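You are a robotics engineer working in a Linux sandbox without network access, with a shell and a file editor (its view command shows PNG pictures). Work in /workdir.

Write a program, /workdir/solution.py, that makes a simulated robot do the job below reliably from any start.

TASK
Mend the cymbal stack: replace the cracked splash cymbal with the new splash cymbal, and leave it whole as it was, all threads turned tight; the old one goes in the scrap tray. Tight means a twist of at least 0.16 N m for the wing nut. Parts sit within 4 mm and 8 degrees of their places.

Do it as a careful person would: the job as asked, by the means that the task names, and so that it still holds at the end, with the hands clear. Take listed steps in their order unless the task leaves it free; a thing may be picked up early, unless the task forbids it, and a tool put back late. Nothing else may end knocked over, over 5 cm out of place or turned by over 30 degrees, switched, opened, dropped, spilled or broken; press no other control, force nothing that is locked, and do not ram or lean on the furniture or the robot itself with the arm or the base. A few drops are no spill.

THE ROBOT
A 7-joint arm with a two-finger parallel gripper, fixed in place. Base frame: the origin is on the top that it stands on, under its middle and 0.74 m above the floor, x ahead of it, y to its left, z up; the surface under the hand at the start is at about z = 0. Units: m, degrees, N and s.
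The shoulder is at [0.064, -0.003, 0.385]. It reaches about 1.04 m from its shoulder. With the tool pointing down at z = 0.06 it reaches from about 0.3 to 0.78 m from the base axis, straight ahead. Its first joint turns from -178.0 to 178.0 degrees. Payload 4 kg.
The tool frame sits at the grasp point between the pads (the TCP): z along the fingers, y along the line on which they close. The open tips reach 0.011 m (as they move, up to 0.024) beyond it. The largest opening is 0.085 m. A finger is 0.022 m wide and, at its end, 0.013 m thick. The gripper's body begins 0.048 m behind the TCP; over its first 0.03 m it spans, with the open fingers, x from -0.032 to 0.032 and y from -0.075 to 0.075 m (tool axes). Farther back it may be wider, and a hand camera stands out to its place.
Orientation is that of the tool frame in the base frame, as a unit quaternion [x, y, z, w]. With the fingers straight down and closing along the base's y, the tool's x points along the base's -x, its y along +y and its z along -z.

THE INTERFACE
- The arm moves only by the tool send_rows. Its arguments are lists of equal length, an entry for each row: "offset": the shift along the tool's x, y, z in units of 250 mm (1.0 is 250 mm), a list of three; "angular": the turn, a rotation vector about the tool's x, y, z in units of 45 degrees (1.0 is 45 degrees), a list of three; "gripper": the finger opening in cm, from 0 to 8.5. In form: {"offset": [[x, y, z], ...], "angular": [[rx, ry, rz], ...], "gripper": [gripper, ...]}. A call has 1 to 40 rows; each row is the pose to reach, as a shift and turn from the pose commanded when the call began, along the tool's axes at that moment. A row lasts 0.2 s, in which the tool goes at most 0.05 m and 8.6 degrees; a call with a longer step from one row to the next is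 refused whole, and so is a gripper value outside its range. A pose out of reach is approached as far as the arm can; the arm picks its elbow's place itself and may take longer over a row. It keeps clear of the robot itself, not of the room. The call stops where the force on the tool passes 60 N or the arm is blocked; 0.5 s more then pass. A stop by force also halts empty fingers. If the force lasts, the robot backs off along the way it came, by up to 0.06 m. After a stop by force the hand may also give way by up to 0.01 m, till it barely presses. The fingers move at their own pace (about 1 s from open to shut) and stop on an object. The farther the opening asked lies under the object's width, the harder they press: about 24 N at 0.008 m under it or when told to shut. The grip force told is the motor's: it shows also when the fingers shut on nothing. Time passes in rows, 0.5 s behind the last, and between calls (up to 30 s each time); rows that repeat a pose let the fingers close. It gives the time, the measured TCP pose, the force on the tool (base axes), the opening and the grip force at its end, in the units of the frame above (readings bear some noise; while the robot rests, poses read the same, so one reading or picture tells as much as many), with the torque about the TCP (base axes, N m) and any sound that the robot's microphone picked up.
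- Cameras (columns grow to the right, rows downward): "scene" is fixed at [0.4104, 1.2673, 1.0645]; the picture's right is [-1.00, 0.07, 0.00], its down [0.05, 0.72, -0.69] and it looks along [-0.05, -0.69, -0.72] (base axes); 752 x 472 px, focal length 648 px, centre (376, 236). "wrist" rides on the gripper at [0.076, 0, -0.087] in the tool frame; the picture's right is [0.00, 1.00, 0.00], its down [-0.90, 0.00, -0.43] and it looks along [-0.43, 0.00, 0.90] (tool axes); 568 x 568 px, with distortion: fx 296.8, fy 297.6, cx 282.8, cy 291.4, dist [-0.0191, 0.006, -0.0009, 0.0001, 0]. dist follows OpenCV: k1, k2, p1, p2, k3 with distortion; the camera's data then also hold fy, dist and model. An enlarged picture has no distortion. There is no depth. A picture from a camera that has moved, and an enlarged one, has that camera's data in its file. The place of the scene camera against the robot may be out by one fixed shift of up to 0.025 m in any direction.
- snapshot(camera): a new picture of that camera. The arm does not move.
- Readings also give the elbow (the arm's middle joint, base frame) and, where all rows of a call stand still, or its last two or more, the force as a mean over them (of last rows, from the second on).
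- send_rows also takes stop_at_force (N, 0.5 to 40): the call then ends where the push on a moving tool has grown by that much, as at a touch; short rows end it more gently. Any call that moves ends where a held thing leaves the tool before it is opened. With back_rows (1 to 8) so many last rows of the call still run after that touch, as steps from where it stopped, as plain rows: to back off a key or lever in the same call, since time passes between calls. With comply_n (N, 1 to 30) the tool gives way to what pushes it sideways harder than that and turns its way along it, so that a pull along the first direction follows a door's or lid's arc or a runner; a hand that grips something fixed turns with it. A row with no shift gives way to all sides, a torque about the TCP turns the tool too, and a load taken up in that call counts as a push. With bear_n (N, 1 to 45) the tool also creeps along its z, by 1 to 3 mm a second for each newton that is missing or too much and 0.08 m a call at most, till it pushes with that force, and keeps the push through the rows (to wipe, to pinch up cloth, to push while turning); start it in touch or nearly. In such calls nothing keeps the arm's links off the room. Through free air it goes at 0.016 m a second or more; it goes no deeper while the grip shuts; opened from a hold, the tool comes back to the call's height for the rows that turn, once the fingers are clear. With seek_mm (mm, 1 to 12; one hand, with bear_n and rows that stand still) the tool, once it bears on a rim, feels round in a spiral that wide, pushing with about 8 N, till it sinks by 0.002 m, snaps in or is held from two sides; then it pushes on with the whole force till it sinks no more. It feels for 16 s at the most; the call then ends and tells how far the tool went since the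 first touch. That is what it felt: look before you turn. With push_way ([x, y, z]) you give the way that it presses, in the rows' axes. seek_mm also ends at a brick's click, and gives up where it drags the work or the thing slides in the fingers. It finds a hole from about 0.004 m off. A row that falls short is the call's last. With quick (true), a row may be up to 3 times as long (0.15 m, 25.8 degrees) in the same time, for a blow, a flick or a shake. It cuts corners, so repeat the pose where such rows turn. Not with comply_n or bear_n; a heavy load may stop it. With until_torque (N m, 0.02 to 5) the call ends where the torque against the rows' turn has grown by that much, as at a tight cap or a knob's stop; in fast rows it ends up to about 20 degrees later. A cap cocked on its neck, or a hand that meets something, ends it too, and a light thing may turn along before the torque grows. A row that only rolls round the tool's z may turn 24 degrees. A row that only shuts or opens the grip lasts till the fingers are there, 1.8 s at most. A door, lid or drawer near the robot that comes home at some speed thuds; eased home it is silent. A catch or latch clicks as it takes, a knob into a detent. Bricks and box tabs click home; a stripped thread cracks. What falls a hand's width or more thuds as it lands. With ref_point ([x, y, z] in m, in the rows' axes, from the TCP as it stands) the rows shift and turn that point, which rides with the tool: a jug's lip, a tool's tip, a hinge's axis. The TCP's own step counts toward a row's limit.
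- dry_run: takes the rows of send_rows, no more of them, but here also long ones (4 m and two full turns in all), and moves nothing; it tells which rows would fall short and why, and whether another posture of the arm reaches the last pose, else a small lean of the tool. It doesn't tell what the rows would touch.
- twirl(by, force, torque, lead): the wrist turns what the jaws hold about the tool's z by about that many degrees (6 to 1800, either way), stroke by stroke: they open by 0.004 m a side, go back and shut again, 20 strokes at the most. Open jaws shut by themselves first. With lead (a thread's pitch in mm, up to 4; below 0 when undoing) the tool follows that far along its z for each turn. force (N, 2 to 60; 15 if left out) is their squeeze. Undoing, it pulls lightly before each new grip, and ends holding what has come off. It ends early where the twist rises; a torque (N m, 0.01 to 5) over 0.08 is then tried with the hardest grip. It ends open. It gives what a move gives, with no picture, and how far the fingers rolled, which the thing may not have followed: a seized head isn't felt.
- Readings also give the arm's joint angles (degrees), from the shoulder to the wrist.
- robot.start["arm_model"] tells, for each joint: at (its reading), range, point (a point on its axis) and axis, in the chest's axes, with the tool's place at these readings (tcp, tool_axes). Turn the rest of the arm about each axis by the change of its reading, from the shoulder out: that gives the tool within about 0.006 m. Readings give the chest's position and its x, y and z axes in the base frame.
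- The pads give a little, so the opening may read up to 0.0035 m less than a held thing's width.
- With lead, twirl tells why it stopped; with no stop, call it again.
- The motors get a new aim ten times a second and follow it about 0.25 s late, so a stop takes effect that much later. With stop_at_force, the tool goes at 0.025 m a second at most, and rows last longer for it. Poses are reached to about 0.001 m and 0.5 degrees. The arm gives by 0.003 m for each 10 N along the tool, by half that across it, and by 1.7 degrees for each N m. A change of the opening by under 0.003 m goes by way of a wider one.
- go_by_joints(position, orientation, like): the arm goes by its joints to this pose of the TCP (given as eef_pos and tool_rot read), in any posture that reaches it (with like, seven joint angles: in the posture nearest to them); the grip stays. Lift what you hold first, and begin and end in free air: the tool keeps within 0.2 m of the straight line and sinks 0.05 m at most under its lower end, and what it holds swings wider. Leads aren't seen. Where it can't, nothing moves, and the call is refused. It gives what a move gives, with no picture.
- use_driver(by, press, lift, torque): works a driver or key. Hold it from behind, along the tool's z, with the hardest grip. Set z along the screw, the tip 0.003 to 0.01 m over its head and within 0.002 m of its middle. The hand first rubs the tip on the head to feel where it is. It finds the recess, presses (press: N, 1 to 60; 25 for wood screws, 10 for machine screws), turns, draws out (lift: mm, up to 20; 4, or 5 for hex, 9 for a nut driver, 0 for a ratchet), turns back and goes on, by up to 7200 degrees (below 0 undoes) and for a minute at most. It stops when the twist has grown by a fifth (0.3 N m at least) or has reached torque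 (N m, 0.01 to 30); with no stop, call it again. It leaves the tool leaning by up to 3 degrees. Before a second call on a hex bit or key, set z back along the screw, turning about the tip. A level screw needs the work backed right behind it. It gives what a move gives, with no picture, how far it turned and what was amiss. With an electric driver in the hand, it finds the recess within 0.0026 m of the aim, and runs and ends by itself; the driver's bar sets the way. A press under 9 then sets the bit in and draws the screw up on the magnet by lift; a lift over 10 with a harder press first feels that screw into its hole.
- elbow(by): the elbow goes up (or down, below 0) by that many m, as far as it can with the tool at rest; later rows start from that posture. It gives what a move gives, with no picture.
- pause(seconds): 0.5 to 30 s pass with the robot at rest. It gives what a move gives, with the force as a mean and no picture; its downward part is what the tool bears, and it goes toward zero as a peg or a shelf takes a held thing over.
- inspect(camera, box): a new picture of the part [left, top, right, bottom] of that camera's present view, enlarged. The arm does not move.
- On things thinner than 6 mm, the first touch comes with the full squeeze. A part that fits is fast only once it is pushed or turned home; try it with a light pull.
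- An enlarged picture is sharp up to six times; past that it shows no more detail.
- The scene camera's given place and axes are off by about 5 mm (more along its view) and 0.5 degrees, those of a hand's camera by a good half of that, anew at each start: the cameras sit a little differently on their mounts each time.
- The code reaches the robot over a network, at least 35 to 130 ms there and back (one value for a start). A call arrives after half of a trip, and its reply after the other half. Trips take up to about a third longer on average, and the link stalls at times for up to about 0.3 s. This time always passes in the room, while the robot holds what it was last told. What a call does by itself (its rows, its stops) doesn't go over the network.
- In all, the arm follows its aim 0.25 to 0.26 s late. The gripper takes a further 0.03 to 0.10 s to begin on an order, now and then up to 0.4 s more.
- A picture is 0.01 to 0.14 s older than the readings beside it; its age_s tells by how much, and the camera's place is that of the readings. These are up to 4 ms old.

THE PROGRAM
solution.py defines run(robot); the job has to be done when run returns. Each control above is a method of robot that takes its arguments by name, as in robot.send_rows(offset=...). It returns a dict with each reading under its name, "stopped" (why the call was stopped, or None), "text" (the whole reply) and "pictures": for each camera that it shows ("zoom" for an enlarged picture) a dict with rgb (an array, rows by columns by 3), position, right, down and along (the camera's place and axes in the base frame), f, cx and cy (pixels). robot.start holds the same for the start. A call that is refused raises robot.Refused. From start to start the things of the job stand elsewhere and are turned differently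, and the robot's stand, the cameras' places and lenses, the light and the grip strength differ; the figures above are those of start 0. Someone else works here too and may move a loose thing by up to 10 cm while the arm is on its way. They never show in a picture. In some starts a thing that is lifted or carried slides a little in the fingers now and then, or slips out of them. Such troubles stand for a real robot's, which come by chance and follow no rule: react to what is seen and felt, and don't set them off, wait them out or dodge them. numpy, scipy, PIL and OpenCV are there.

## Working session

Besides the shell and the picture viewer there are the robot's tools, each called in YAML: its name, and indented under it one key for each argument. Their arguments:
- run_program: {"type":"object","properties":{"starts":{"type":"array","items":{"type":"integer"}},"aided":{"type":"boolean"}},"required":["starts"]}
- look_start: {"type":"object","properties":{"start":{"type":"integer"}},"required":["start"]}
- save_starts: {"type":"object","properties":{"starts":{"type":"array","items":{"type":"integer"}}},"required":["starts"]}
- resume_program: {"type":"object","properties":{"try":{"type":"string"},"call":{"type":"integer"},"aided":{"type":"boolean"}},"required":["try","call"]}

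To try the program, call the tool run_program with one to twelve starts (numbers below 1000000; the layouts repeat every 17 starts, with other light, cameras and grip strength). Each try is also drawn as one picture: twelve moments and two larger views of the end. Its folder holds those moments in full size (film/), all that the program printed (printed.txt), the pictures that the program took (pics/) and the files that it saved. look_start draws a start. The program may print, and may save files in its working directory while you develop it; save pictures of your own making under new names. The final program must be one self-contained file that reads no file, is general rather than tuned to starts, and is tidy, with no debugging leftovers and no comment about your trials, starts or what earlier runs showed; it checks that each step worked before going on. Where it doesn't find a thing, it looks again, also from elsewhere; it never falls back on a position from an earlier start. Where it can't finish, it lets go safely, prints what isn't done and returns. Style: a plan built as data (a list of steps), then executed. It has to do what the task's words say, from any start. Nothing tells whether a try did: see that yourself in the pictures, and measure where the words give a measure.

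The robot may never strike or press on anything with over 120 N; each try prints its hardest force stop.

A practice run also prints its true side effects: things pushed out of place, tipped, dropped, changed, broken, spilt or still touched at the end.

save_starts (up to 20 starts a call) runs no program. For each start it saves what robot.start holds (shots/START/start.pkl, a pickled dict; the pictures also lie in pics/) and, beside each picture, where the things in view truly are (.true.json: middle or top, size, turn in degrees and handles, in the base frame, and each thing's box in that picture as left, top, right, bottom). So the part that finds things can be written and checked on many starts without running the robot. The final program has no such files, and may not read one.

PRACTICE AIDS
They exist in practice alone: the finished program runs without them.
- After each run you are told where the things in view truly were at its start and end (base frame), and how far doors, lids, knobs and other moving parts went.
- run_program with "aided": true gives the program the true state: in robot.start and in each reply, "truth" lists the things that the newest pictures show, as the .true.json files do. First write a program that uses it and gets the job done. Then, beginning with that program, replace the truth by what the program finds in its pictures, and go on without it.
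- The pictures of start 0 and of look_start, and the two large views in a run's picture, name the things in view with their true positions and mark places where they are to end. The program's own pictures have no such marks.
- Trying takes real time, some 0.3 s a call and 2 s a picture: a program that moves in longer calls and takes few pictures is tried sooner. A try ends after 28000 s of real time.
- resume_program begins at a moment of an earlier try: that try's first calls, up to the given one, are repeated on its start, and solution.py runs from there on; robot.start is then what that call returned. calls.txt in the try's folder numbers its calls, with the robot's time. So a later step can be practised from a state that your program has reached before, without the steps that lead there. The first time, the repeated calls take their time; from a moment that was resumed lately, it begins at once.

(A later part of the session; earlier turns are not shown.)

```bash
cd /workdir && ls && wc -l src/* dev/* && cat dev/build.sh && cat src/a_head.py src/b_motion.py
```

```text
dev
pics
runs
shots
solution.py
src
start0
v
    93 src/a_head.py
   310 src/b_motion.py
   173 src/c_view.py
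   157 src/d_find.py
   141 src/e_parts.py
   502 src/f_job.py
   102 dev/base.py
     4 dev/build.sh
    33 dev/collect.py
    47 dev/lib.py
     9 dev/mont.py
    15 dev/mounts.pkl
    29 dev/ortho.py
    71 dev/probe.py
    15 dev/t1.py
    32 dev/t10.py
    38 dev/t11.py
    30 dev/t12.py
    32 dev/t13.py
    14 dev/t14.py
    14 dev/t15.py
    14 dev/t16.py
    16 dev/t17.py
     6 dev/t2.py
    14 dev/t3.py
    10 dev/t4.py
    15 dev/t5.py
    12 dev/t6.py
    11 dev/t7.py
     9 dev/t8.py
    17 dev/t9.py
    11 dev/t_keys.py
     3 dev/tr.sh
  1999 total
#!/bin/bash
cd /workdir
if [ "$1" = final ]; then cat src/[a-y]_*.py > solution.py; else cat src/[a-y]_*.py dev/probe.py > solution.py; fi
python3 -m pyflakes solution.py 2>/dev/null; python3 -c "import ast;ast.parse(open('solution.py').read())"; wc -l solution.py
"""Mend the cymbal stack: swap the cracked splash for the new one and screw the stack up again.

The nut and the felt are handled from above.  The cymbals are wider than the jaws, so they are
pinched by the rim with the hand on its side; the top felt rides along in the cup of the chime.
Units: m, degrees, N, N m.  Heights of parts are given above the table.
"""
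import dataclasses
import itertools
import math
from dataclasses import dataclass

import cv2
import numpy as np
from scipy import ndimage
from scipy.optimize import least_squares
from scipy.spatial.transform import Rotation

UP = np.array([0.0, 0.0, 1.0])

# The parts.
SPLASH_RADIUS, SPLASH_HEIGHT, BELL_RADIUS = 0.076, 0.017, 0.021
CHIME_RADIUS, CHIME_HEIGHT, CHIME_FOOT = 0.054, 0.020, 0.0205
FELT_RADIUS, FELT_HEIGHT, FELT_BORE = 0.019, 0.012, 0.00525
HUB_RADIUS, HUB_HEIGHT, NUT_BORE = 0.010, 0.016, 0.0043
WING_RADIUS, WING_THICKNESS, NUT_HEIGHT = 0.025, 0.0044, 0.023
SHEET = 0.0015
TRAY_HALF, TRAY_FLOOR, TRAY_RIM = 0.098, 0.004, 0.026
CHART_HEIGHT = 0.28

# The heights at which their bores begin, and the rod.
HOLDER_SEAT, SPLASH_SEAT, FELT_SEAT, CHIME_SEAT, NUT_SEAT = 0.0805, 0.1075, 0.109, 0.121, 0.136
HOLDER_TOP, THREAD_TOP, ROD_TOP = 0.091, 0.144, 0.150
STAND_TIERS = [(0.06, 0.016), (0.021, SPLASH_SEAT), (0.005, ROD_TOP)]
HOLDER_TIERS = [(0.05, 0.016), (0.019, HOLDER_SEAT), (0.005, HOLDER_TOP)]
THREAD_PITCH = 0.00125
TIGHT = 0.16

# The robot: its hand in tool axes, and its own stand in the base frame.
TIP_REACH = 0.0235
HAND_SPHERES = np.array([
    [0, 0, -0.115, 0.044], [0, 0, -0.075, 0.038], [0, 0.05, -0.055, 0.022], [0, -0.05, -0.055, 0.022],
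    [0, 0.038, -0.012, 0.016], [0, -0.038, -0.012, 0.016], [0, 0, 0.008, 0.018],
    [0.08, 0, -0.098, 0.03], [-0.06, 0, -0.11, 0.03], [0.05, 0.02, -0.165, 0.032], [0.05, -0.02, -0.165, 0.032]])
PLATFORM = np.array([[-0.09, -0.11, 0.068], [0.12, 0.218, 0.102]])
POSTS = [(np.array([-0.058, 0.169]), 0.035, 0.07, 2.0), (np.array([-0.058, 0.169]), 0.085, 0.6, 2.0),
         (np.array([0.064, 0.0]), 0.05, 0.07, 0.15), (np.zeros(2), 0.11, -1.0, 0.07)]


class Trouble(Exception):
    """A step did not work out."""


class Slipped(Trouble):
    """The part is no longer in the fingers."""


# ----------------------------------------------------------------------------------------------
# Geometry

def ahead(heading):
    return np.array([math.cos(math.radians(heading)), math.sin(math.radians(heading)), 0.0])


def heading_of(vector):
    return math.degrees(math.atan2(vector[1], vector[0]))


def at(place, z):
    return np.array([place[0], place[1], z])


def apart(a, b):
    return math.hypot(a[0] - b[0], a[1] - b[1])


def turn(vector):
    return Rotation.from_rotvec(vector, degrees=True).as_matrix()


def facing(heading, pitch=90.0, side=1):
    """Tool axes with the fingers pitched down along a heading, closing in that upright plane."""
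    cos, sin = math.cos(math.radians(pitch)), math.sin(math.radians(pitch))
    z = ahead(heading) * cos - UP * sin
    y = side * (ahead(heading) * sin + UP * cos)
    return np.column_stack([np.cross(y, z), y, z])


def outside(*gaps):
    """Signed distance to a prism, from the signed distances along its separate directions."""
    gaps = np.stack(np.broadcast_arrays(*gaps))
    return np.linalg.norm(np.maximum(gaps, 0), axis=0) + np.minimum(gaps.max(0), 0)


# ----------------------------------------------------------------------------------------------
# Kinematics and planning

class Chain:
    """The arm's kinematics, for many postures at once."""

    def __init__(self, start):
        model, chest = start["arm_model"], np.array(start["chest position"])
        self.zero = np.array(model["at"])
        self.limits = np.array(model["range"])
        self.points = np.array(model["point"]) + chest
        self.hinges = np.array(model["axis"]) / np.linalg.norm(model["axis"], axis=1)[:, None]
        self.tcp = np.array(model["tcp"]) + chest
        self.axes = np.array(model["tool_axes"]).T
        joints, _, tcp, axes = (value[0] for value in self.frames(np.zeros((1, 7))))
        self.shoulder, self.upright = at(joints[0], joints[1, 2]), axes
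        self.upper, self.fore, self.hand = np.diff([joints[1, 2], joints[3, 2], joints[5, 2], tcp[2]])

    def frames(self, q):
        """Joint points, joint axes, TCP and tool axes of each posture."""
        rot, shift = np.tile(np.eye(3), (len(q), 1, 1)), np.zeros((len(q), 3))
        joints, hinges = [], []
        for i in range(7):
            joints.append(rot @ self.points[i] + shift)
            hinges.append(rot @ self.hinges[i])
            rot = rot @ turn((q[:, i] - self.zero[i])[:, None] * self.hinges[i])
            shift = joints[-1] - rot @ self.points[i]
        return np.stack(joints, 1), np.stack(hinges, 1), rot @ self.tcp + shift, rot @ self.axes

    def follow(self, q, places, axes, rounds=4):
        """The nearest postures that reach the poses, and by how much they miss."""
        for _ in range(rounds):
            joints, hinges, tcp, tool = self.frames(q)
            twist = Rotation.from_matrix(axes @ tool.transpose(0, 2, 1)).as_rotvec()
            miss = np.hstack([places - tcp, 0.3 * twist])
            jac = np.concatenate([np.cross(hinges, tcp[:, None] - joints), 0.3 * hinges], axis=2)
            pull = np.linalg.solve(jac.transpose(0, 2, 1) @ jac + 1e-4 * np.eye(6), miss[..., None])
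            q = q + np.clip(np.degrees(jac @ pull)[..., 0], -25, 25)
        return q, np.linalg.norm(miss, axis=1)

    def postures(self, places, axes, swivels):
        """Elbow-up postures for the poses, with the elbow swung aside by the given angles."""
        line = places - self.hand * axes[:, :, 2] - self.shoulder
        span = np.linalg.norm(line, axis=1)
        line /= span[:, None]
        span = np.clip(span, 0.15, self.upper + self.fore - 0.005)
        lift = np.arccos((self.upper ** 2 + span ** 2 - self.fore ** 2) / (2 * self.upper * span))
        bend = 180 - np.degrees(np.arccos((self.upper ** 2 + self.fore ** 2 - span ** 2) / (2 * self.upper * self.fore)))
        hinge = np.cross(UP, line)
        hinge = Rotation.from_rotvec(line * np.radians(swivels)[:, None]).apply(hinge / np.linalg.norm(hinge, axis=1)[:, None])
        upper = Rotation.from_rotvec(-hinge * lift[:, None]).apply(line)
        arm = np.stack([np.cross(hinge, upper), hinge, upper], axis=2)
        wrist = (arm @ turn(bend[:, None] * np.array([0, 1.0, 0]))).transpose(0, 2, 1) @ axes @ self.upright.T
        q = np.column_stack([self.euler(arm) * [1, 1, -1], bend, self.euler(wrist) * [-1, 1, -1]])
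        return self.follow(q, places, axes)

    @staticmethod
    def euler(m):
        return np.degrees(np.column_stack([np.arctan2(m[:, 1, 2], m[:, 0, 2]), np.arccos(np.clip(m[:, 2, 2], -1, 1)),
                                           np.arctan2(m[:, 2, 1], -m[:, 2, 0])]))

    def slack(self, q):
        """Degrees left to the nearest joint limit."""
        return np.minimum(q - self.limits[:, 0], self.limits[:, 1] - q).min(axis=1)

    def spheres(self, q, load):
        """Centres and radii of spheres round the links, then round the hand and its load."""
        joints, _, tcp, tool = self.frames(q)
        links = [(1, 3, 0.056, (0.25, 0.45, 0.65, 0.82, 1)), (3, 5, 0.05, (0.2, 0.4, 0.6, 0.8, 1)), (5, 6, 0.045, (0.3, 0.6, 0.9))]
        centres = [joints[:, a] + k * (joints[:, b] - joints[:, a]) for a, b, _, ks in links for k in ks]
        radii = [radius for _, _, radius, ks in links for _ in ks]
        hand = np.vstack([HAND_SPHERES, load])
        centres = np.concatenate([np.stack(centres, 1), tcp[:, None] + hand[:, :3] @ tool.transpose(0, 2, 1)], axis=1)
        return centres, np.r_[radii, hand[:, 3]], len(radii)


class Room:
    """What the arm must keep clear of, and where the table is free."""

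    CELL = 0.005

    def __init__(self):
        self.things = {}
        self.tray = self.wall = None
        self.cells = self.table_margin = self.tall_distance = self.unseen = None

    def chart(self, cells, table, floor, tall):
        """Takes in a map of bare table, open floor and tall things; behind those a wall is taken to run along the table."""
        self.cells = cells
        if tall.any():
            spots = cells[table]
            normal = min((ahead(heading)[:2] for heading in range(180)), key=lambda way: np.ptp(spots @ way))
            normal *= np.sign((cells[tall].mean(0) - spots.mean(0)) @ normal)
            self.wall = normal, (spots @ normal).max()
        self.table_margin = ndimage.distance_transform_edt(table) * self.CELL
        self.tall_distance = ndimage.distance_transform_edt(~tall) * self.CELL if tall.any() else np.ones(tall.shape)
        self.unseen = ndimage.uniform_filter((~table & ~floor).astype(float), 15)

    def note(self, name, place, tiers):
        """Takes in a round thing as tiers of (radius, top)."""
        self.things[name] = [(np.array(place[:2]), radius, -1.0, top) for radius, top in tiers]

    def lookup(self, grid, points):
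        cells = (points[..., :2] - self.cells[0, 0]) / self.CELL
        return ndimage.map_coordinates(grid, [cells[..., 1], cells[..., 0]], order=1, mode="nearest")

    def off_tray(self, points):
        centre, heading = self.tray
        local = np.abs((points[..., :2] - centre) @ turn(UP * heading)[:2, :2]) - TRAY_HALF
        return outside(local[..., 0], local[..., 1])

    def distance(self, points, ignore=()):
        """Distance from each point to the nearest obstacle other than the table."""
        z = points[..., 2]
        gaps = [outside(*np.moveaxis(np.abs(points - PLATFORM.mean(0)) - np.ptp(PLATFORM, axis=0) / 2, -1, 0))]
        for centre, radius, foot, top in sum((tiers for name, tiers in self.things.items() if name not in ignore), POSTS):
            gaps.append(outside(np.linalg.norm(points[..., :2] - centre, axis=-1) - radius, np.maximum(foot - z, z - top)))
        if self.tray is not None and "tray" not in ignore:
            gaps.append(outside(self.off_tray(points), z - TRAY_RIM))
        if self.tall_distance is not None:
            gaps.append(outside(self.lookup(self.tall_distance, points), z - CHART_HEIGHT))
        if self.wall is not None:
            gaps.append(self.wall[1] - points[..., :2] @ self.wall[0])
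        return np.min(gaps, axis=0)


@dataclass
class Station:
    """One way to do a bit of work: the poses that the hand passes, the first one in free air."""
    poses: list
    way: object = None
    cost: float = 0.0
    posture: np.ndarray = None


class Planner:
    """Chooses among stations and finds joint paths between them."""

    SWIVELS = (0, -12, 12, -25, 25, -40, 40)

    def __init__(self, chain, room):
        self.chain, self.room = chain, room
        self.load = np.zeros((0, 4))

    def clearance(self, q, ignore=None):
        """Least gap of each posture; at work (ignore given) the hand may be at the table and the ignored things."""
        centres, radii, links = self.chain.spheres(q, self.load)
        gaps = np.minimum(self.room.distance(centres), centres[..., 2]) - radii
        if ignore is not None:
            gaps[:, links:] = self.room.distance(centres[:, links:], ignore) - radii[links:]
        return gaps.min(axis=1)

    def rank(self, stations, now, ignore=()):
        """The stations that the arm can work at, each with its best posture, the best first."""
        count = len(self.SWIVELS)
        places = np.repeat([[pose[0] for pose in station.poses] for station in stations], count, axis=0)
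        axes = np.repeat([[pose[1] for pose in station.poses] for station in stations], count, axis=0)
        swivels = np.tile(self.SWIVELS, len(stations))
        first, miss = self.chain.postures(places[:, 0], axes[:, 0], swivels)
        q, gap, slack, wrist = first, self.clearance(first), self.chain.slack(first), np.abs(first[:, 5])
        for i in range(1, places.shape[1]):
            swing = Rotation.from_matrix(axes[:, i] @ axes[:, i - 1].transpose(0, 2, 1)).as_rotvec(degrees=True)
            for k in (0.5, 1.0):
                place = places[:, i - 1] + k * (places[:, i] - places[:, i - 1])
                q, off = self.chain.follow(q, place, turn(k * swing) @ axes[:, i - 1])
                miss, gap = np.maximum(miss, off), np.minimum(gap, self.clearance(q, ignore))
                slack, wrist = np.minimum(slack, self.chain.slack(q)), np.minimum(wrist, np.abs(q[:, 5]))
        cost = (np.repeat([station.cost for station in stations], count) + (np.maximum(0.045 - gap, 0) / 0.02) ** 2
                + (np.maximum(15 - slack, 0) / 8) ** 2 + (np.maximum(25 - wrist, 0) / 12) ** 2
                + (swivels / 35) ** 2 + np.abs(first - now).max(axis=1) / 300)
        if self.room.unseen is not None:
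            wrists = places - self.chain.hand * axes[..., 2]
            cost += 2 * (self.room.lookup(self.room.unseen, wrists) * (wrists[..., 2] < 0.3)).max(axis=1)
        cost[(miss > 0.002) | (gap < -0.004) | (slack < 0)] = np.inf
        ranked = []
        for i, station in enumerate(stations):
            best = i * count + np.argmin(cost[i * count:(i + 1) * count])
            if np.isfinite(cost[best]):
                ranked.append(Station(station.poses, station.way, cost[best], first[best]))
        return sorted(ranked, key=lambda station: station.cost)

    def sweep(self, station):
        """Spheres (x, y, z, radius) round all that the arm passes at a station."""
        q, spheres = station.posture[None], []
        for place, axes in station.poses:
            q = self.chain.follow(q, place[None], axes[None], rounds=8)[0]
            centres, radii, _ = self.chain.spheres(q, self.load)
            spheres.append(np.c_[centres[0], radii])
        return np.vstack(spheres)

    def path(self, start, goal, level=None):
        """Postures that lead from one to the other in the clear; a tool direction given as level stays near upright."""
        ends = np.array([start, goal])
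        need = min(0.02, self.clearance(ends).min() - 0.004)
        _, _, places, axes = self.chain.frames(ends)

        def fit(route):
            q = np.vstack([np.linspace(a, b, int(np.abs(a - b).max() / 2) + 2) for a, b in zip(route, route[1:])])
            tipped = level is not None and (self.chain.frames(q)[3] @ level)[:, 2].min() < math.cos(math.radians(28))
            return not tipped and self.chain.slack(np.array(route[1:])).min() >= 0 and self.clearance(q).min() >= need

        routes = [[start, goal]]
        for height in (0.26, 0.32, 0.38, 0.44):
            raised = np.column_stack([places[:, :2], np.maximum(places[:, 2], height)])
            a, b = self.chain.follow(ends, raised, axes, rounds=8)[0]
            routes += [[start, a, goal], [start, b, goal], [start, a, b, goal]]
        scatter = np.random.default_rng(0).normal(size=(150, 7)) * np.linspace(5, 30, 150)[:, None]
        routes += [[start, via, goal] for via in ends.mean(0) + scatter]
        return next((route[1:] for route in routes if fit(route)), None)


# ----------------------------------------------------------------------------------------------
# Moving

class Arm:
    """Moves in the base frame; place and axes are what was commanded, tcp and tool what is measured."""

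    def __init__(self, robot, planner):
        self.robot, self.planner = robot, planner
        self.read(robot.start)
        self.place, self.axes = self.tcp, self.tool
        self.opening = 0.0 if self.squeeze > 5 else min(self.gap, 0.085)

    def read(self, reply):
        self.tcp, self.tool = np.array(reply["eef_pos"]), Rotation.from_quat(reply["tool_rot"]).as_matrix()
        self.force, self.torque = np.array(reply.get("mean force", reply["ft_force"])), np.array(reply["torque"])
        self.gap, self.squeeze = reply["finger_gap"], reply["gripper_force"]
        self.joints = np.array(reply["joint angles"])
        return reply

    def finish(self, reply, place, axes):
        """Takes in the reply to a move; True where the move ran to its end."""
        self.read(reply)
        why = reply["stopped"] or ""
        short = "out of reach" in reply["text"]
        self.place, self.axes = (self.tcp, self.tool) if why or short else (place, axes)
        if "left the tool" in why:
            raise Slipped("the part left the fingers")
        if why and "asked" not in why:
            raise Trouble(why)
        if short and np.linalg.norm(place - self.tcp) > 0.004 and not why:
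            raise Trouble("a pose was out of reach")
        return not why

    def send(self, rows, **options):
        """Runs rows of (place, axes, opening)."""
        for i in range(0, len(rows), 40):
            batch = rows[i:i + 40]
            reply = self.robot.send_rows(
                offset=[(self.axes.T @ (place - self.place) / 0.25).tolist() for place, _, _ in batch],
                angular=[(Rotation.from_matrix(self.axes.T @ axes).as_rotvec(degrees=True) / 45).tolist() for _, axes, _ in batch],
                gripper=[100 * float(opening) for _, _, opening in batch], **options)
            self.opening = batch[-1][2]
            if not self.finish(reply, *batch[-1][:2]):
                return False
        return True

    def line(self, place, axes=None, opening=None, step=0.03, angle=8.0):
        """Rows from the commanded pose straight to another."""
        axes = self.axes if axes is None else axes
        opening = self.opening if opening is None else opening
        swing = Rotation.from_matrix(self.axes.T @ axes).as_rotvec(degrees=True)
        count = max(1, math.ceil(max(np.linalg.norm(place - self.place) / step, np.linalg.norm(swing) / angle)))
        return [(self.place + k * (place - self.place), self.axes @ turn(k * swing), opening)
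                for k in np.arange(1, count + 1) / count]

    def move(self, place, axes=None, opening=None, step=0.03, angle=8.0, rest=0, **options):
        rows = self.line(place, axes, opening, step, angle)
        return self.send(rows + rows[-1:] * rest, **options)

    def shift(self, by, **options):
        return self.move(self.place + by, **options)

    def grip(self, opening):
        self.move(self.place, opening=opening, rest=1)

    def settle(self, target, point=np.zeros(3), within=0.0005, tries=5):
        """Works the play out of the joints until a point that rides with the tool is at the target."""
        for _ in range(tries):
            miss = target - self.tcp - self.tool @ point
            if np.linalg.norm(miss * [1, 1, 0.5]) < within:
                break
            self.shift(miss * (1.0 if np.linalg.norm(miss) > 0.003 else 0.65))

    def go(self, stations, ignore=(), level=None):
        """Goes to the first pose of the best station that it finds a way to, and returns that station."""
        for station in self.planner.rank(stations, self.joints, ignore)[:6]:
            route = self.planner.path(self.joints, station.posture, level)
            if route is not None:
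                self.travel(route, station.poses[0])
                return station
        raise Trouble("no clear way for the arm")

    def travel(self, route, pose):
        legs, last = [], self.joints
        for posture in route:
            count = math.ceil((np.abs(posture - last) / [45, 45, 60, 45, 90, 60, 360]).max() + 1e-6)
            legs += list(np.linspace(last, posture, count + 1)[1:])
            last = posture
        _, _, places, axes = self.planner.chain.frames(np.array(legs))
        places[-1], axes[-1] = pose
        for posture, place, tool in zip(legs, places, axes):
            try:
                reply = self.robot.go_by_joints(position=place.tolist(), like=posture.tolist(),
                                                orientation=Rotation.from_matrix(tool).as_quat().tolist())
                self.finish(reply, place, tool)
            except self.robot.Refused:
                self.move(place, tool)
```

```bash
cd /workdir && cat src/c_view.py src/d_find.py
```

```text
# ----------------------------------------------------------------------------------------------
# Pictures

def camera_pose(picture):
    axes = np.column_stack([picture[key] for key in ("right", "down", "along")])
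    return np.array(picture["position"], float), Rotation.from_matrix(axes).as_matrix()


class View:
    """A picture with its camera, which rides on a mount (place, axes) on the pose (tcp, tool)."""

    def __init__(self, picture, mount, tcp=np.zeros(3), tool=np.eye(3)):
        self.rgb = np.asarray(picture["rgb"], np.float32)
        self.focal = np.array([picture["f"], picture.get("fy", picture["f"])], float)
        self.centre = np.array([picture["cx"], picture["cy"]], float)
        self.warp = np.array(picture.get("dist", np.zeros(5)), float)
        self.clear = np.pad(np.ones(np.subtract(self.rgb.shape[:2], 4), np.uint8), 2)
        self.tcp, self.tool = tcp, tool
        self.remount(mount)

    def remount(self, mount):
        self.place, self.axes = self.tcp + self.tool @ mount[0], self.tool @ mount[1]

    def project(self, points):
        local = (points - self.place) @ self.axes
        x, y = (np.clip(local[..., i] / np.maximum(local[..., 2], 1e-3), -2, 2) for i in (0, 1))
        k1, k2, p1, p2, k3 = self.warp
        r2 = x * x + y * y
        radial = 1 + r2 * (k1 + r2 * (k2 + r2 * k3))
        bent = [x * radial + 2 * p1 * x * y + p2 * (r2 + 2 * x * x), y * radial + p1 * (r2 + 2 * y * y) + 2 * p2 * x * y]
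        return np.stack(bent, axis=-1) * self.focal + self.centre

    def scale(self, points):
        """Pixels per metre at the points."""
        return self.focal[0] / np.maximum((points - self.place) @ self.axes[:, 2], 0.01)

    def hit(self, pixel, z):
        """Where the ray through a pixel meets a level plane."""
        flat = cv2.undistortPoints(np.array([[(pixel - self.centre) / self.focal]]), np.eye(3), self.warp)[0, 0]
        ray = self.axes @ np.r_[flat, 1.0]
        return self.place + ray * (z - self.place[2]) / ray[2]

    def hide(self, points):
        """Leaves out what a convex body covers."""
        cv2.fillConvexPoly(self.clear, cv2.convexHull(np.round(self.project(points)).astype(np.int32)), 0)

    def hide_hand(self, gap, margin=0.0015):
        """Leaves out the palm, and the pad, heel and link of each finger."""
        half, tip = gap / 2, TIP_REACH - 0.013 * (gap / 0.085) ** 3
        bodies = [[(0.036, 0.0, 0.1, -0.064), (0.036, 0.0, 0.1, -0.08)],
                  [(0.011, half, half + 0.008, tip), (0.011, half, half + 0.014, tip - 0.04)],
                  [(0.0135, half, half + 0.04, tip - 0.034), (0.0135, half + 0.03 + 0.3 * half, 0.1, -0.07)],
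                  [(0.0195, half, half + 0.02, tip - 0.04), (0.0195, 0.004 + 0.25 * half, 0.035 + half, -0.075)]]
        for side, body in itertools.product((1, -1), bodies):
            corners = [(sign * (x + margin), side * y, z + margin) for x, inner, outer, z in body
                       for sign in (1, -1) for y in (inner - margin, outer + margin)]
            self.hide(self.tcp + np.array(corners) @ self.tool.T)

    def sample(self, pixels, image=None):
        """Colours at a table of pixels, and whether each is in plain view."""
        u, v = pixels[..., 0].astype(np.float32), pixels[..., 1].astype(np.float32)
        colours = cv2.remap(self.rgb if image is None else image, u, v, cv2.INTER_LINEAR, borderMode=cv2.BORDER_REPLICATE)
        return colours, cv2.remap(self.clear, u, v, cv2.INTER_NEAREST) > 0

    def overhead(self, cells, z):
        """The picture as seen from straight above, true to scale at that height."""
        return self.sample(self.project(np.dstack([cells, np.full(cells.shape[:2], z)])))

    def edges(self, outline, reach):
        """The strongest edge across each point of a closed outline, within reach: pixel, normal and strength."""
        pixels, scale = self.project(outline), self.scale(outline)
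        along = np.roll(pixels, -1, axis=0) - np.roll(pixels, 1, axis=0)
        along /= np.linalg.norm(along, axis=1)[:, None] + 1e-9
        normals = along[:, ::-1] * [1, -1]
        normals *= np.sign(((pixels - pixels.mean(0)) * normals).sum())
        span = max(reach * np.median(scale), 2.0)
        steps = np.arange(-span - 2, span + 2.1, 0.5)
        probes = pixels[:, None] + steps[:, None] * normals[:, None]
        strips = [self.sample(probes + k * along[:, None]) for k in (-1.5, 0, 1.5)]
        colours = ndimage.gaussian_filter1d(np.mean([strip[0] for strip in strips], axis=0), 1.6, axis=1, order=1)
        slope = 2 * np.linalg.norm(colours, axis=2) * strips[1][1]
        peaks = (slope[:, 1:-1] >= slope[:, :-2]) & (slope[:, 1:-1] > slope[:, 2:]) & (np.abs(steps[1:-1]) <= span)
        rating = np.sqrt(slope[:, 1:-1]) * peaks * (1 - 0.4 * (steps[1:-1] / (span + 2)) ** 2)
        rows, best = np.arange(len(pixels)), rating.argmax(axis=1) + 1
        before, peak, after = (slope[rows, best + k] for k in (-1, 0, 1))
        offset = steps[best] + 0.25 * (after - before) / np.maximum(2 * peak - before - after, 1e-6) * (rating.max(axis=1) > 0)
        strength = peak * (rating.max(axis=1) > 0) * (before * after > 0)
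        return pixels + offset[:, None] * normals, normals, strength, strips[1][1][:, len(steps) // 2]


def grid(centre, half, cell):
    steps = np.arange(-half, half + cell / 2, cell)
    return np.dstack(np.meshgrid(centre[0] + steps, centre[1] + steps))


def circle(centre, radius, axes=np.eye(3), count=120):
    angles = np.linspace(0, 2 * np.pi, count, endpoint=False)
    return centre + radius * np.column_stack([np.cos(angles), np.sin(angles)]) @ axes[:, :2].T


def tint(colours):
    """Hue in degrees (red is 0), saturation and brightness."""
    hsv = cv2.cvtColor(np.ascontiguousarray(colours, np.float32) / 255, cv2.COLOR_RGB2HSV)
    return (hsv[..., 0] + 90) % 360 - 90, hsv[..., 1], hsv[..., 2]


def painted(colours, paint):
    """Where the colours are those of a paint: a range of hue, and a least saturation."""
    hue, saturation, brightness = tint(colours)
    return (hue > paint[0]) & (hue < paint[1]) & (saturation > paint[2]) & (brightness > 0.1)


def grain(colours, clear):
    """The direction across the edge in each cell, as a doubled angle; its size is near 1 on a plain edge."""
    down, right = np.gradient(cv2.GaussianBlur(np.sqrt(colours), (0, 0), 0.8), axis=(0, 1))
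    slope = right + 1j * down
    return (slope ** 2).sum(2) / ((np.abs(slope) ** 2).sum(2) + 0.25 ** 2) * clear


def offsets(reach, cell):
    return grid((0, 0), (math.ceil(reach / cell) + 1) * cell, cell) @ [1, 1j]


def band(distance, low, high, cell):
    return np.clip(np.minimum(distance - low, high - distance) / cell + 0.5, 0, 1)


def ring_pattern(radius, cell):
    spots = offsets(radius + cell, cell)
    return band(np.abs(spots), radius - cell, radius + cell, cell) * np.exp(2j * np.angle(spots))


def wing_pattern(heading, cell):
    way = np.exp(1j * math.radians(heading))
    spots = offsets(WING_RADIUS, cell) / way
    return (-way ** 2 * band(np.abs(spots.real), HUB_RADIUS + 0.002, WING_RADIUS - 0.001, cell)
            * band(np.abs(spots.imag), WING_THICKNESS / 2 - cell, WING_THICKNESS / 2 + cell, cell))


def match(field, pattern):
    """For each cell, how well the pattern round it agrees with the field (1 is fully)."""
    pattern = pattern / np.abs(pattern).sum()
    return sum(cv2.filter2D(part(field).astype(np.float32), -1, part(pattern).astype(np.float32), borderType=cv2.BORDER_CONSTANT)
               for part in (np.real, np.imag))


def fit_outlines(outlines, guess, spread, reaches, noise=0.0003):
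    """Fits outlines to the edges in their pictures.

    outlines(values) lists (view, points, swell); guess and spread tell what is known of the values beforehand.
    Gives the values, their uncertainty, and for each outline the share of it that lies on an edge.
    """
    values = np.array(guess, float)
    for reach in reaches:
        found = [view.edges(points, reach) for view, points, _ in outlines(values)]

        def gaps(trial):
            return [((view.project(points) - pixels) * normals).sum(1) / view.scale(points) + swell
                    for (view, points, swell), (pixels, normals, _, _) in zip(outlines(trial), found)]

        weights = np.concatenate([np.clip((strength - 1.5) / 6, 0, 1) for _, _, strength, _ in found])
        width = max(reach / 4, noise)
        for _ in range(4):
            miss = np.concatenate(gaps(values))
            jac = np.column_stack([np.concatenate(gaps(values + 0.01 * step)) - miss for step in np.diag(spread)]) / 0.01
            trust = weights / (1 + (miss / width) ** 2) ** 2 / (3 * width) ** 2
            information = jac.T @ (jac * trust[:, None]) + np.eye(len(values))
            values = values - spread * np.linalg.solve(information, jac.T @ (trust * miss) + (values - guess) / spread)
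    shares = [((np.abs(gap) < 2 * noise) & (strength > 3) & seen).sum() / max(seen.sum(), 0.3 * len(seen))
              for gap, (_, _, strength, seen) in zip(gaps(values), found)]
    return values, spread * np.sqrt(np.diag(np.linalg.inv(information))), shares


# ----------------------------------------------------------------------------------------------
# Finding things

RED, GOLD, BRONZE, BLUE = (-25, 14, 0.28), (28, 62, 0.5), (15, 45, 0.3), (205, 245, 0.35)


@dataclass
class Sighting:
    place: np.ndarray
    score: float
    heading: float = 0.0


@dataclass(frozen=True)
class Round:
    """A round thing seen from above: its edges (radius, height), and a ring (inner, outer, height) of its paint."""
    rims: tuple
    cell: float
    paint: tuple = None
    patch: tuple = None

    def scores(self, view, cells, base):
        """For each cell, how likely the thing stands there at that height, and how it would be turned."""
        score = np.mean([match(grain(*view.overhead(cells, base + z)), ring_pattern(radius, self.cell))
                         for radius, z in self.rims], axis=0)
        if self.paint:
            inner, outer, z = self.patch
            colours, clear = view.overhead(cells, base + z)
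            share = match(painted(colours, self.paint) & clear, band(np.abs(offsets(outer, self.cell)), inner, outer, self.cell))
            score *= np.clip(0.3 + share / 0.4, 0, 1)
        return score, np.zeros_like(score)

    def spot(self, view, near, half, base=0.0, taken=()):
        """The best place for the thing within a square, away from the taken (place, radius)."""
        cells = grid(near, half + max(self.rims[0][0], WING_RADIUS), self.cell)
        score, heading = self.scores(view, cells, base)
        score[np.abs(cells - near[:2]).max(axis=2) > half] = 0
        for place, radius in taken:
            score[np.linalg.norm(cells - place[:2], axis=2) < radius] = 0
        best = np.unravel_index(score.argmax(), score.shape)
        return Sighting(at(cells[best], base), float(score[best]), float(heading[best]))

    def refine(self, view, place):
        """The place to a fraction of a millimetre."""
        def outlines(values):
            return [(view, circle(at(values, place[2] + z), radius), values[2]) for radius, z in self.rims]
        values = fit_outlines(outlines, [*place[:2], 0], np.array([0.003, 0.003, 0.0003]), (0.002, 0.0012, 0.0008))[0]
        return at(values, place[2])


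class Winged(Round):
    """A round thing with two wings."""

    def scores(self, view, cells, base):
        field = grain(*view.overhead(cells, base + NUT_HEIGHT - 0.002))
        headings = np.arange(0, 180, 6)
        wings = np.array([match(field, wing_pattern(heading, self.cell)) for heading in headings])
        return 0.6 * super().scores(view, cells, base)[0] + 0.4 * wings.max(axis=0), headings[wings.argmax(axis=0)]


SPLASH_RIM = 2 * SHEET - SPLASH_HEIGHT
NEW_LOOK = Round(((SPLASH_RADIUS, SPLASH_RIM),), 0.002, GOLD, (0.025, 0.07, -0.01))
OLD_LOOK = Round(((SPLASH_RADIUS, SPLASH_RIM),), 0.002, BRONZE, (0.025, 0.07, -0.01))
FELT_LOOK = Round(((FELT_RADIUS, FELT_HEIGHT), (FELT_BORE, FELT_HEIGHT)), 0.001, RED, (0.007, 0.017, FELT_HEIGHT))
CHIME_LOOK = Round(((CHIME_RADIUS, CHIME_HEIGHT),), 0.001)
NUT_LOOK = Winged(((HUB_RADIUS, HUB_HEIGHT), (NUT_BORE, HUB_HEIGHT)), 0.0007)
STACK_LOOK = Round(((CHIME_RADIUS, CHIME_SEAT + CHIME_HEIGHT), (SPLASH_RADIUS, SPLASH_SEAT + SPLASH_RIM)), 0.002,
                   RED, (0.011, 0.02, NUT_SEAT))


def calibrate(views, mount, place):
    """The hand camera's mount and the axis of the stack, from pictures of the stack taken all round it."""
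    def shifted(values):
        return mount[0] + values[:3], turn(values[3:6]) @ mount[1]

    def outlines(values):
        for view in views:
            view.remount(shifted(values))
        return [(view, circle(at(values[6 + 3 * i:], z), radius), values[8 + 3 * i])
                for view in views for i, (radius, z) in enumerate(STACK_LOOK.rims)]

    guess = np.r_[np.zeros(6), place[:2], 0, place[:2], 0]
    spread = np.r_[[0.0035] * 3, [0.35] * 3, [0.005, 0.005, 0.0002] * 2]
    values, _, shares = fit_outlines(outlines, guess, spread, (0.008, 0.004, 0.002, 0.001, 0.0006), 0.00015)
    return shifted(values), at((values[6:8] + values[9:11]) / 2, 0.0), np.mean(shares)


def disc(radius):
    return cv2.getStructuringElement(cv2.MORPH_ELLIPSE, (2 * radius + 1,) * 2)


def reshaped(mask, operation, radius):
    return cv2.morphologyEx(mask.astype(np.uint8), operation, disc(radius)) > 0


def regions(mask, least):
    labels, count = ndimage.label(mask)
    return [labels == i + 1 for i in np.flatnonzero(np.bincount(labels.ravel(), minlength=count + 1)[1:] >= least)]


def map_table(views, stack):
    """Cells round the stack, and for each: bare table, open floor, or covered by the printed chart that stands there."""
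    cells = grid(stack, 0.75, Room.CELL)
    around = np.abs(np.linalg.norm(cells - stack[:2], axis=2) - 0.14) < 0.04
    table, floor, chart = np.zeros((3, *around.shape), bool)
    for view in views:
        colours, clear = view.overhead(cells, 0.0)
        tone = np.log(cv2.GaussianBlur(colours, (0, 0), 0.7) + 6)
        shades = np.dstack([tone[..., :2] - tone[..., 1:], tone[..., 1]])
        sample = shades[around & clear][::5]
        if len(sample) < 100:
            continue
        alike = np.linalg.norm(sample[:, None, :2] - sample[:, :2], axis=2) < 0.04
        shades -= np.median(sample[alike[alike.sum(1).argmax()]], axis=0)
        warmth, slope = shades[..., :2].sum(2), np.hypot(*np.gradient(shades[..., 2]))
        plain = clear & (np.linalg.norm(shades[..., :2], axis=2) < 0.1) & (slope < 0.07)
        for region in regions(reshaped(plain, cv2.MORPH_OPEN, 1), 100):
            if (region & around).sum() > 40:
                table |= region
        floor |= reshaped(clear & (warmth > 0.4), cv2.MORPH_OPEN, 2)
        pale = clear & (warmth > 0.1) & (warmth < 0.42) & (shades[..., 2] > -0.15)
        for region in regions(reshaped(pale, cv2.MORPH_OPEN, 1), 200):
            board = ndimage.binary_fill_holes(reshaped(region, cv2.MORPH_CLOSE, 3))
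            inside = reshaped(board, cv2.MORPH_ERODE, 3)
            if inside.sum() > 300 and (slope[inside] > 0.1).mean() > 0.1:
                chart |= board
    chart = reshaped(chart, cv2.MORPH_CLOSE, 14) & ~reshaped(table, cv2.MORPH_OPEN, 6)
    return cells, table & ~chart, floor, chart


def spot_tray(views, near, half=0.6):
    """The middle and heading of the tray, and the share of it that is seen blue."""
    cell = 0.003
    cells = grid(near, half, cell)
    blue, other = np.zeros((2, *cells.shape[:2]), bool)
    for view in views:
        colours, clear = view.overhead(cells, TRAY_RIM)
        paint = painted(colours, BLUE)
        blue |= clear & paint
        other |= clear & ~paint & ~behind_platform(view, np.dstack([cells, np.full(cells.shape[:2], TRAY_RIM)]))
    evidence = np.where(blue & ~other, 1, np.where(other & ~blue, -1, 0)).astype(np.float32)
    best = (0.0, np.array(near[:2]), 0.0)
    for heading in range(0, 90, 3):
        spots = offsets(1.45 * TRAY_HALF, cell) * np.exp(-1j * math.radians(heading))
        score = match(evidence, 1.0 * (np.maximum(np.abs(spots.real), np.abs(spots.imag)) < TRAY_HALF))
        if score.max() > best[0]:
            best = (float(score.max()), cells[score > score.max() - 0.004].mean(0), heading)
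    return Sighting(at(best[1], 0.0), best[0], best[2])


def behind_platform(view, points):
    """Where the robot's own platform is in the line of sight."""
    k = (PLATFORM[1, 2] - points[..., 2:]) / (view.place[2] - points[..., 2:])
    crossing = (points + k * (view.place - points))[..., :2]
    return ((crossing > PLATFORM[0, :2] - 0.015) & (crossing < PLATFORM[1, :2] + 0.015)).all(axis=-1)
```

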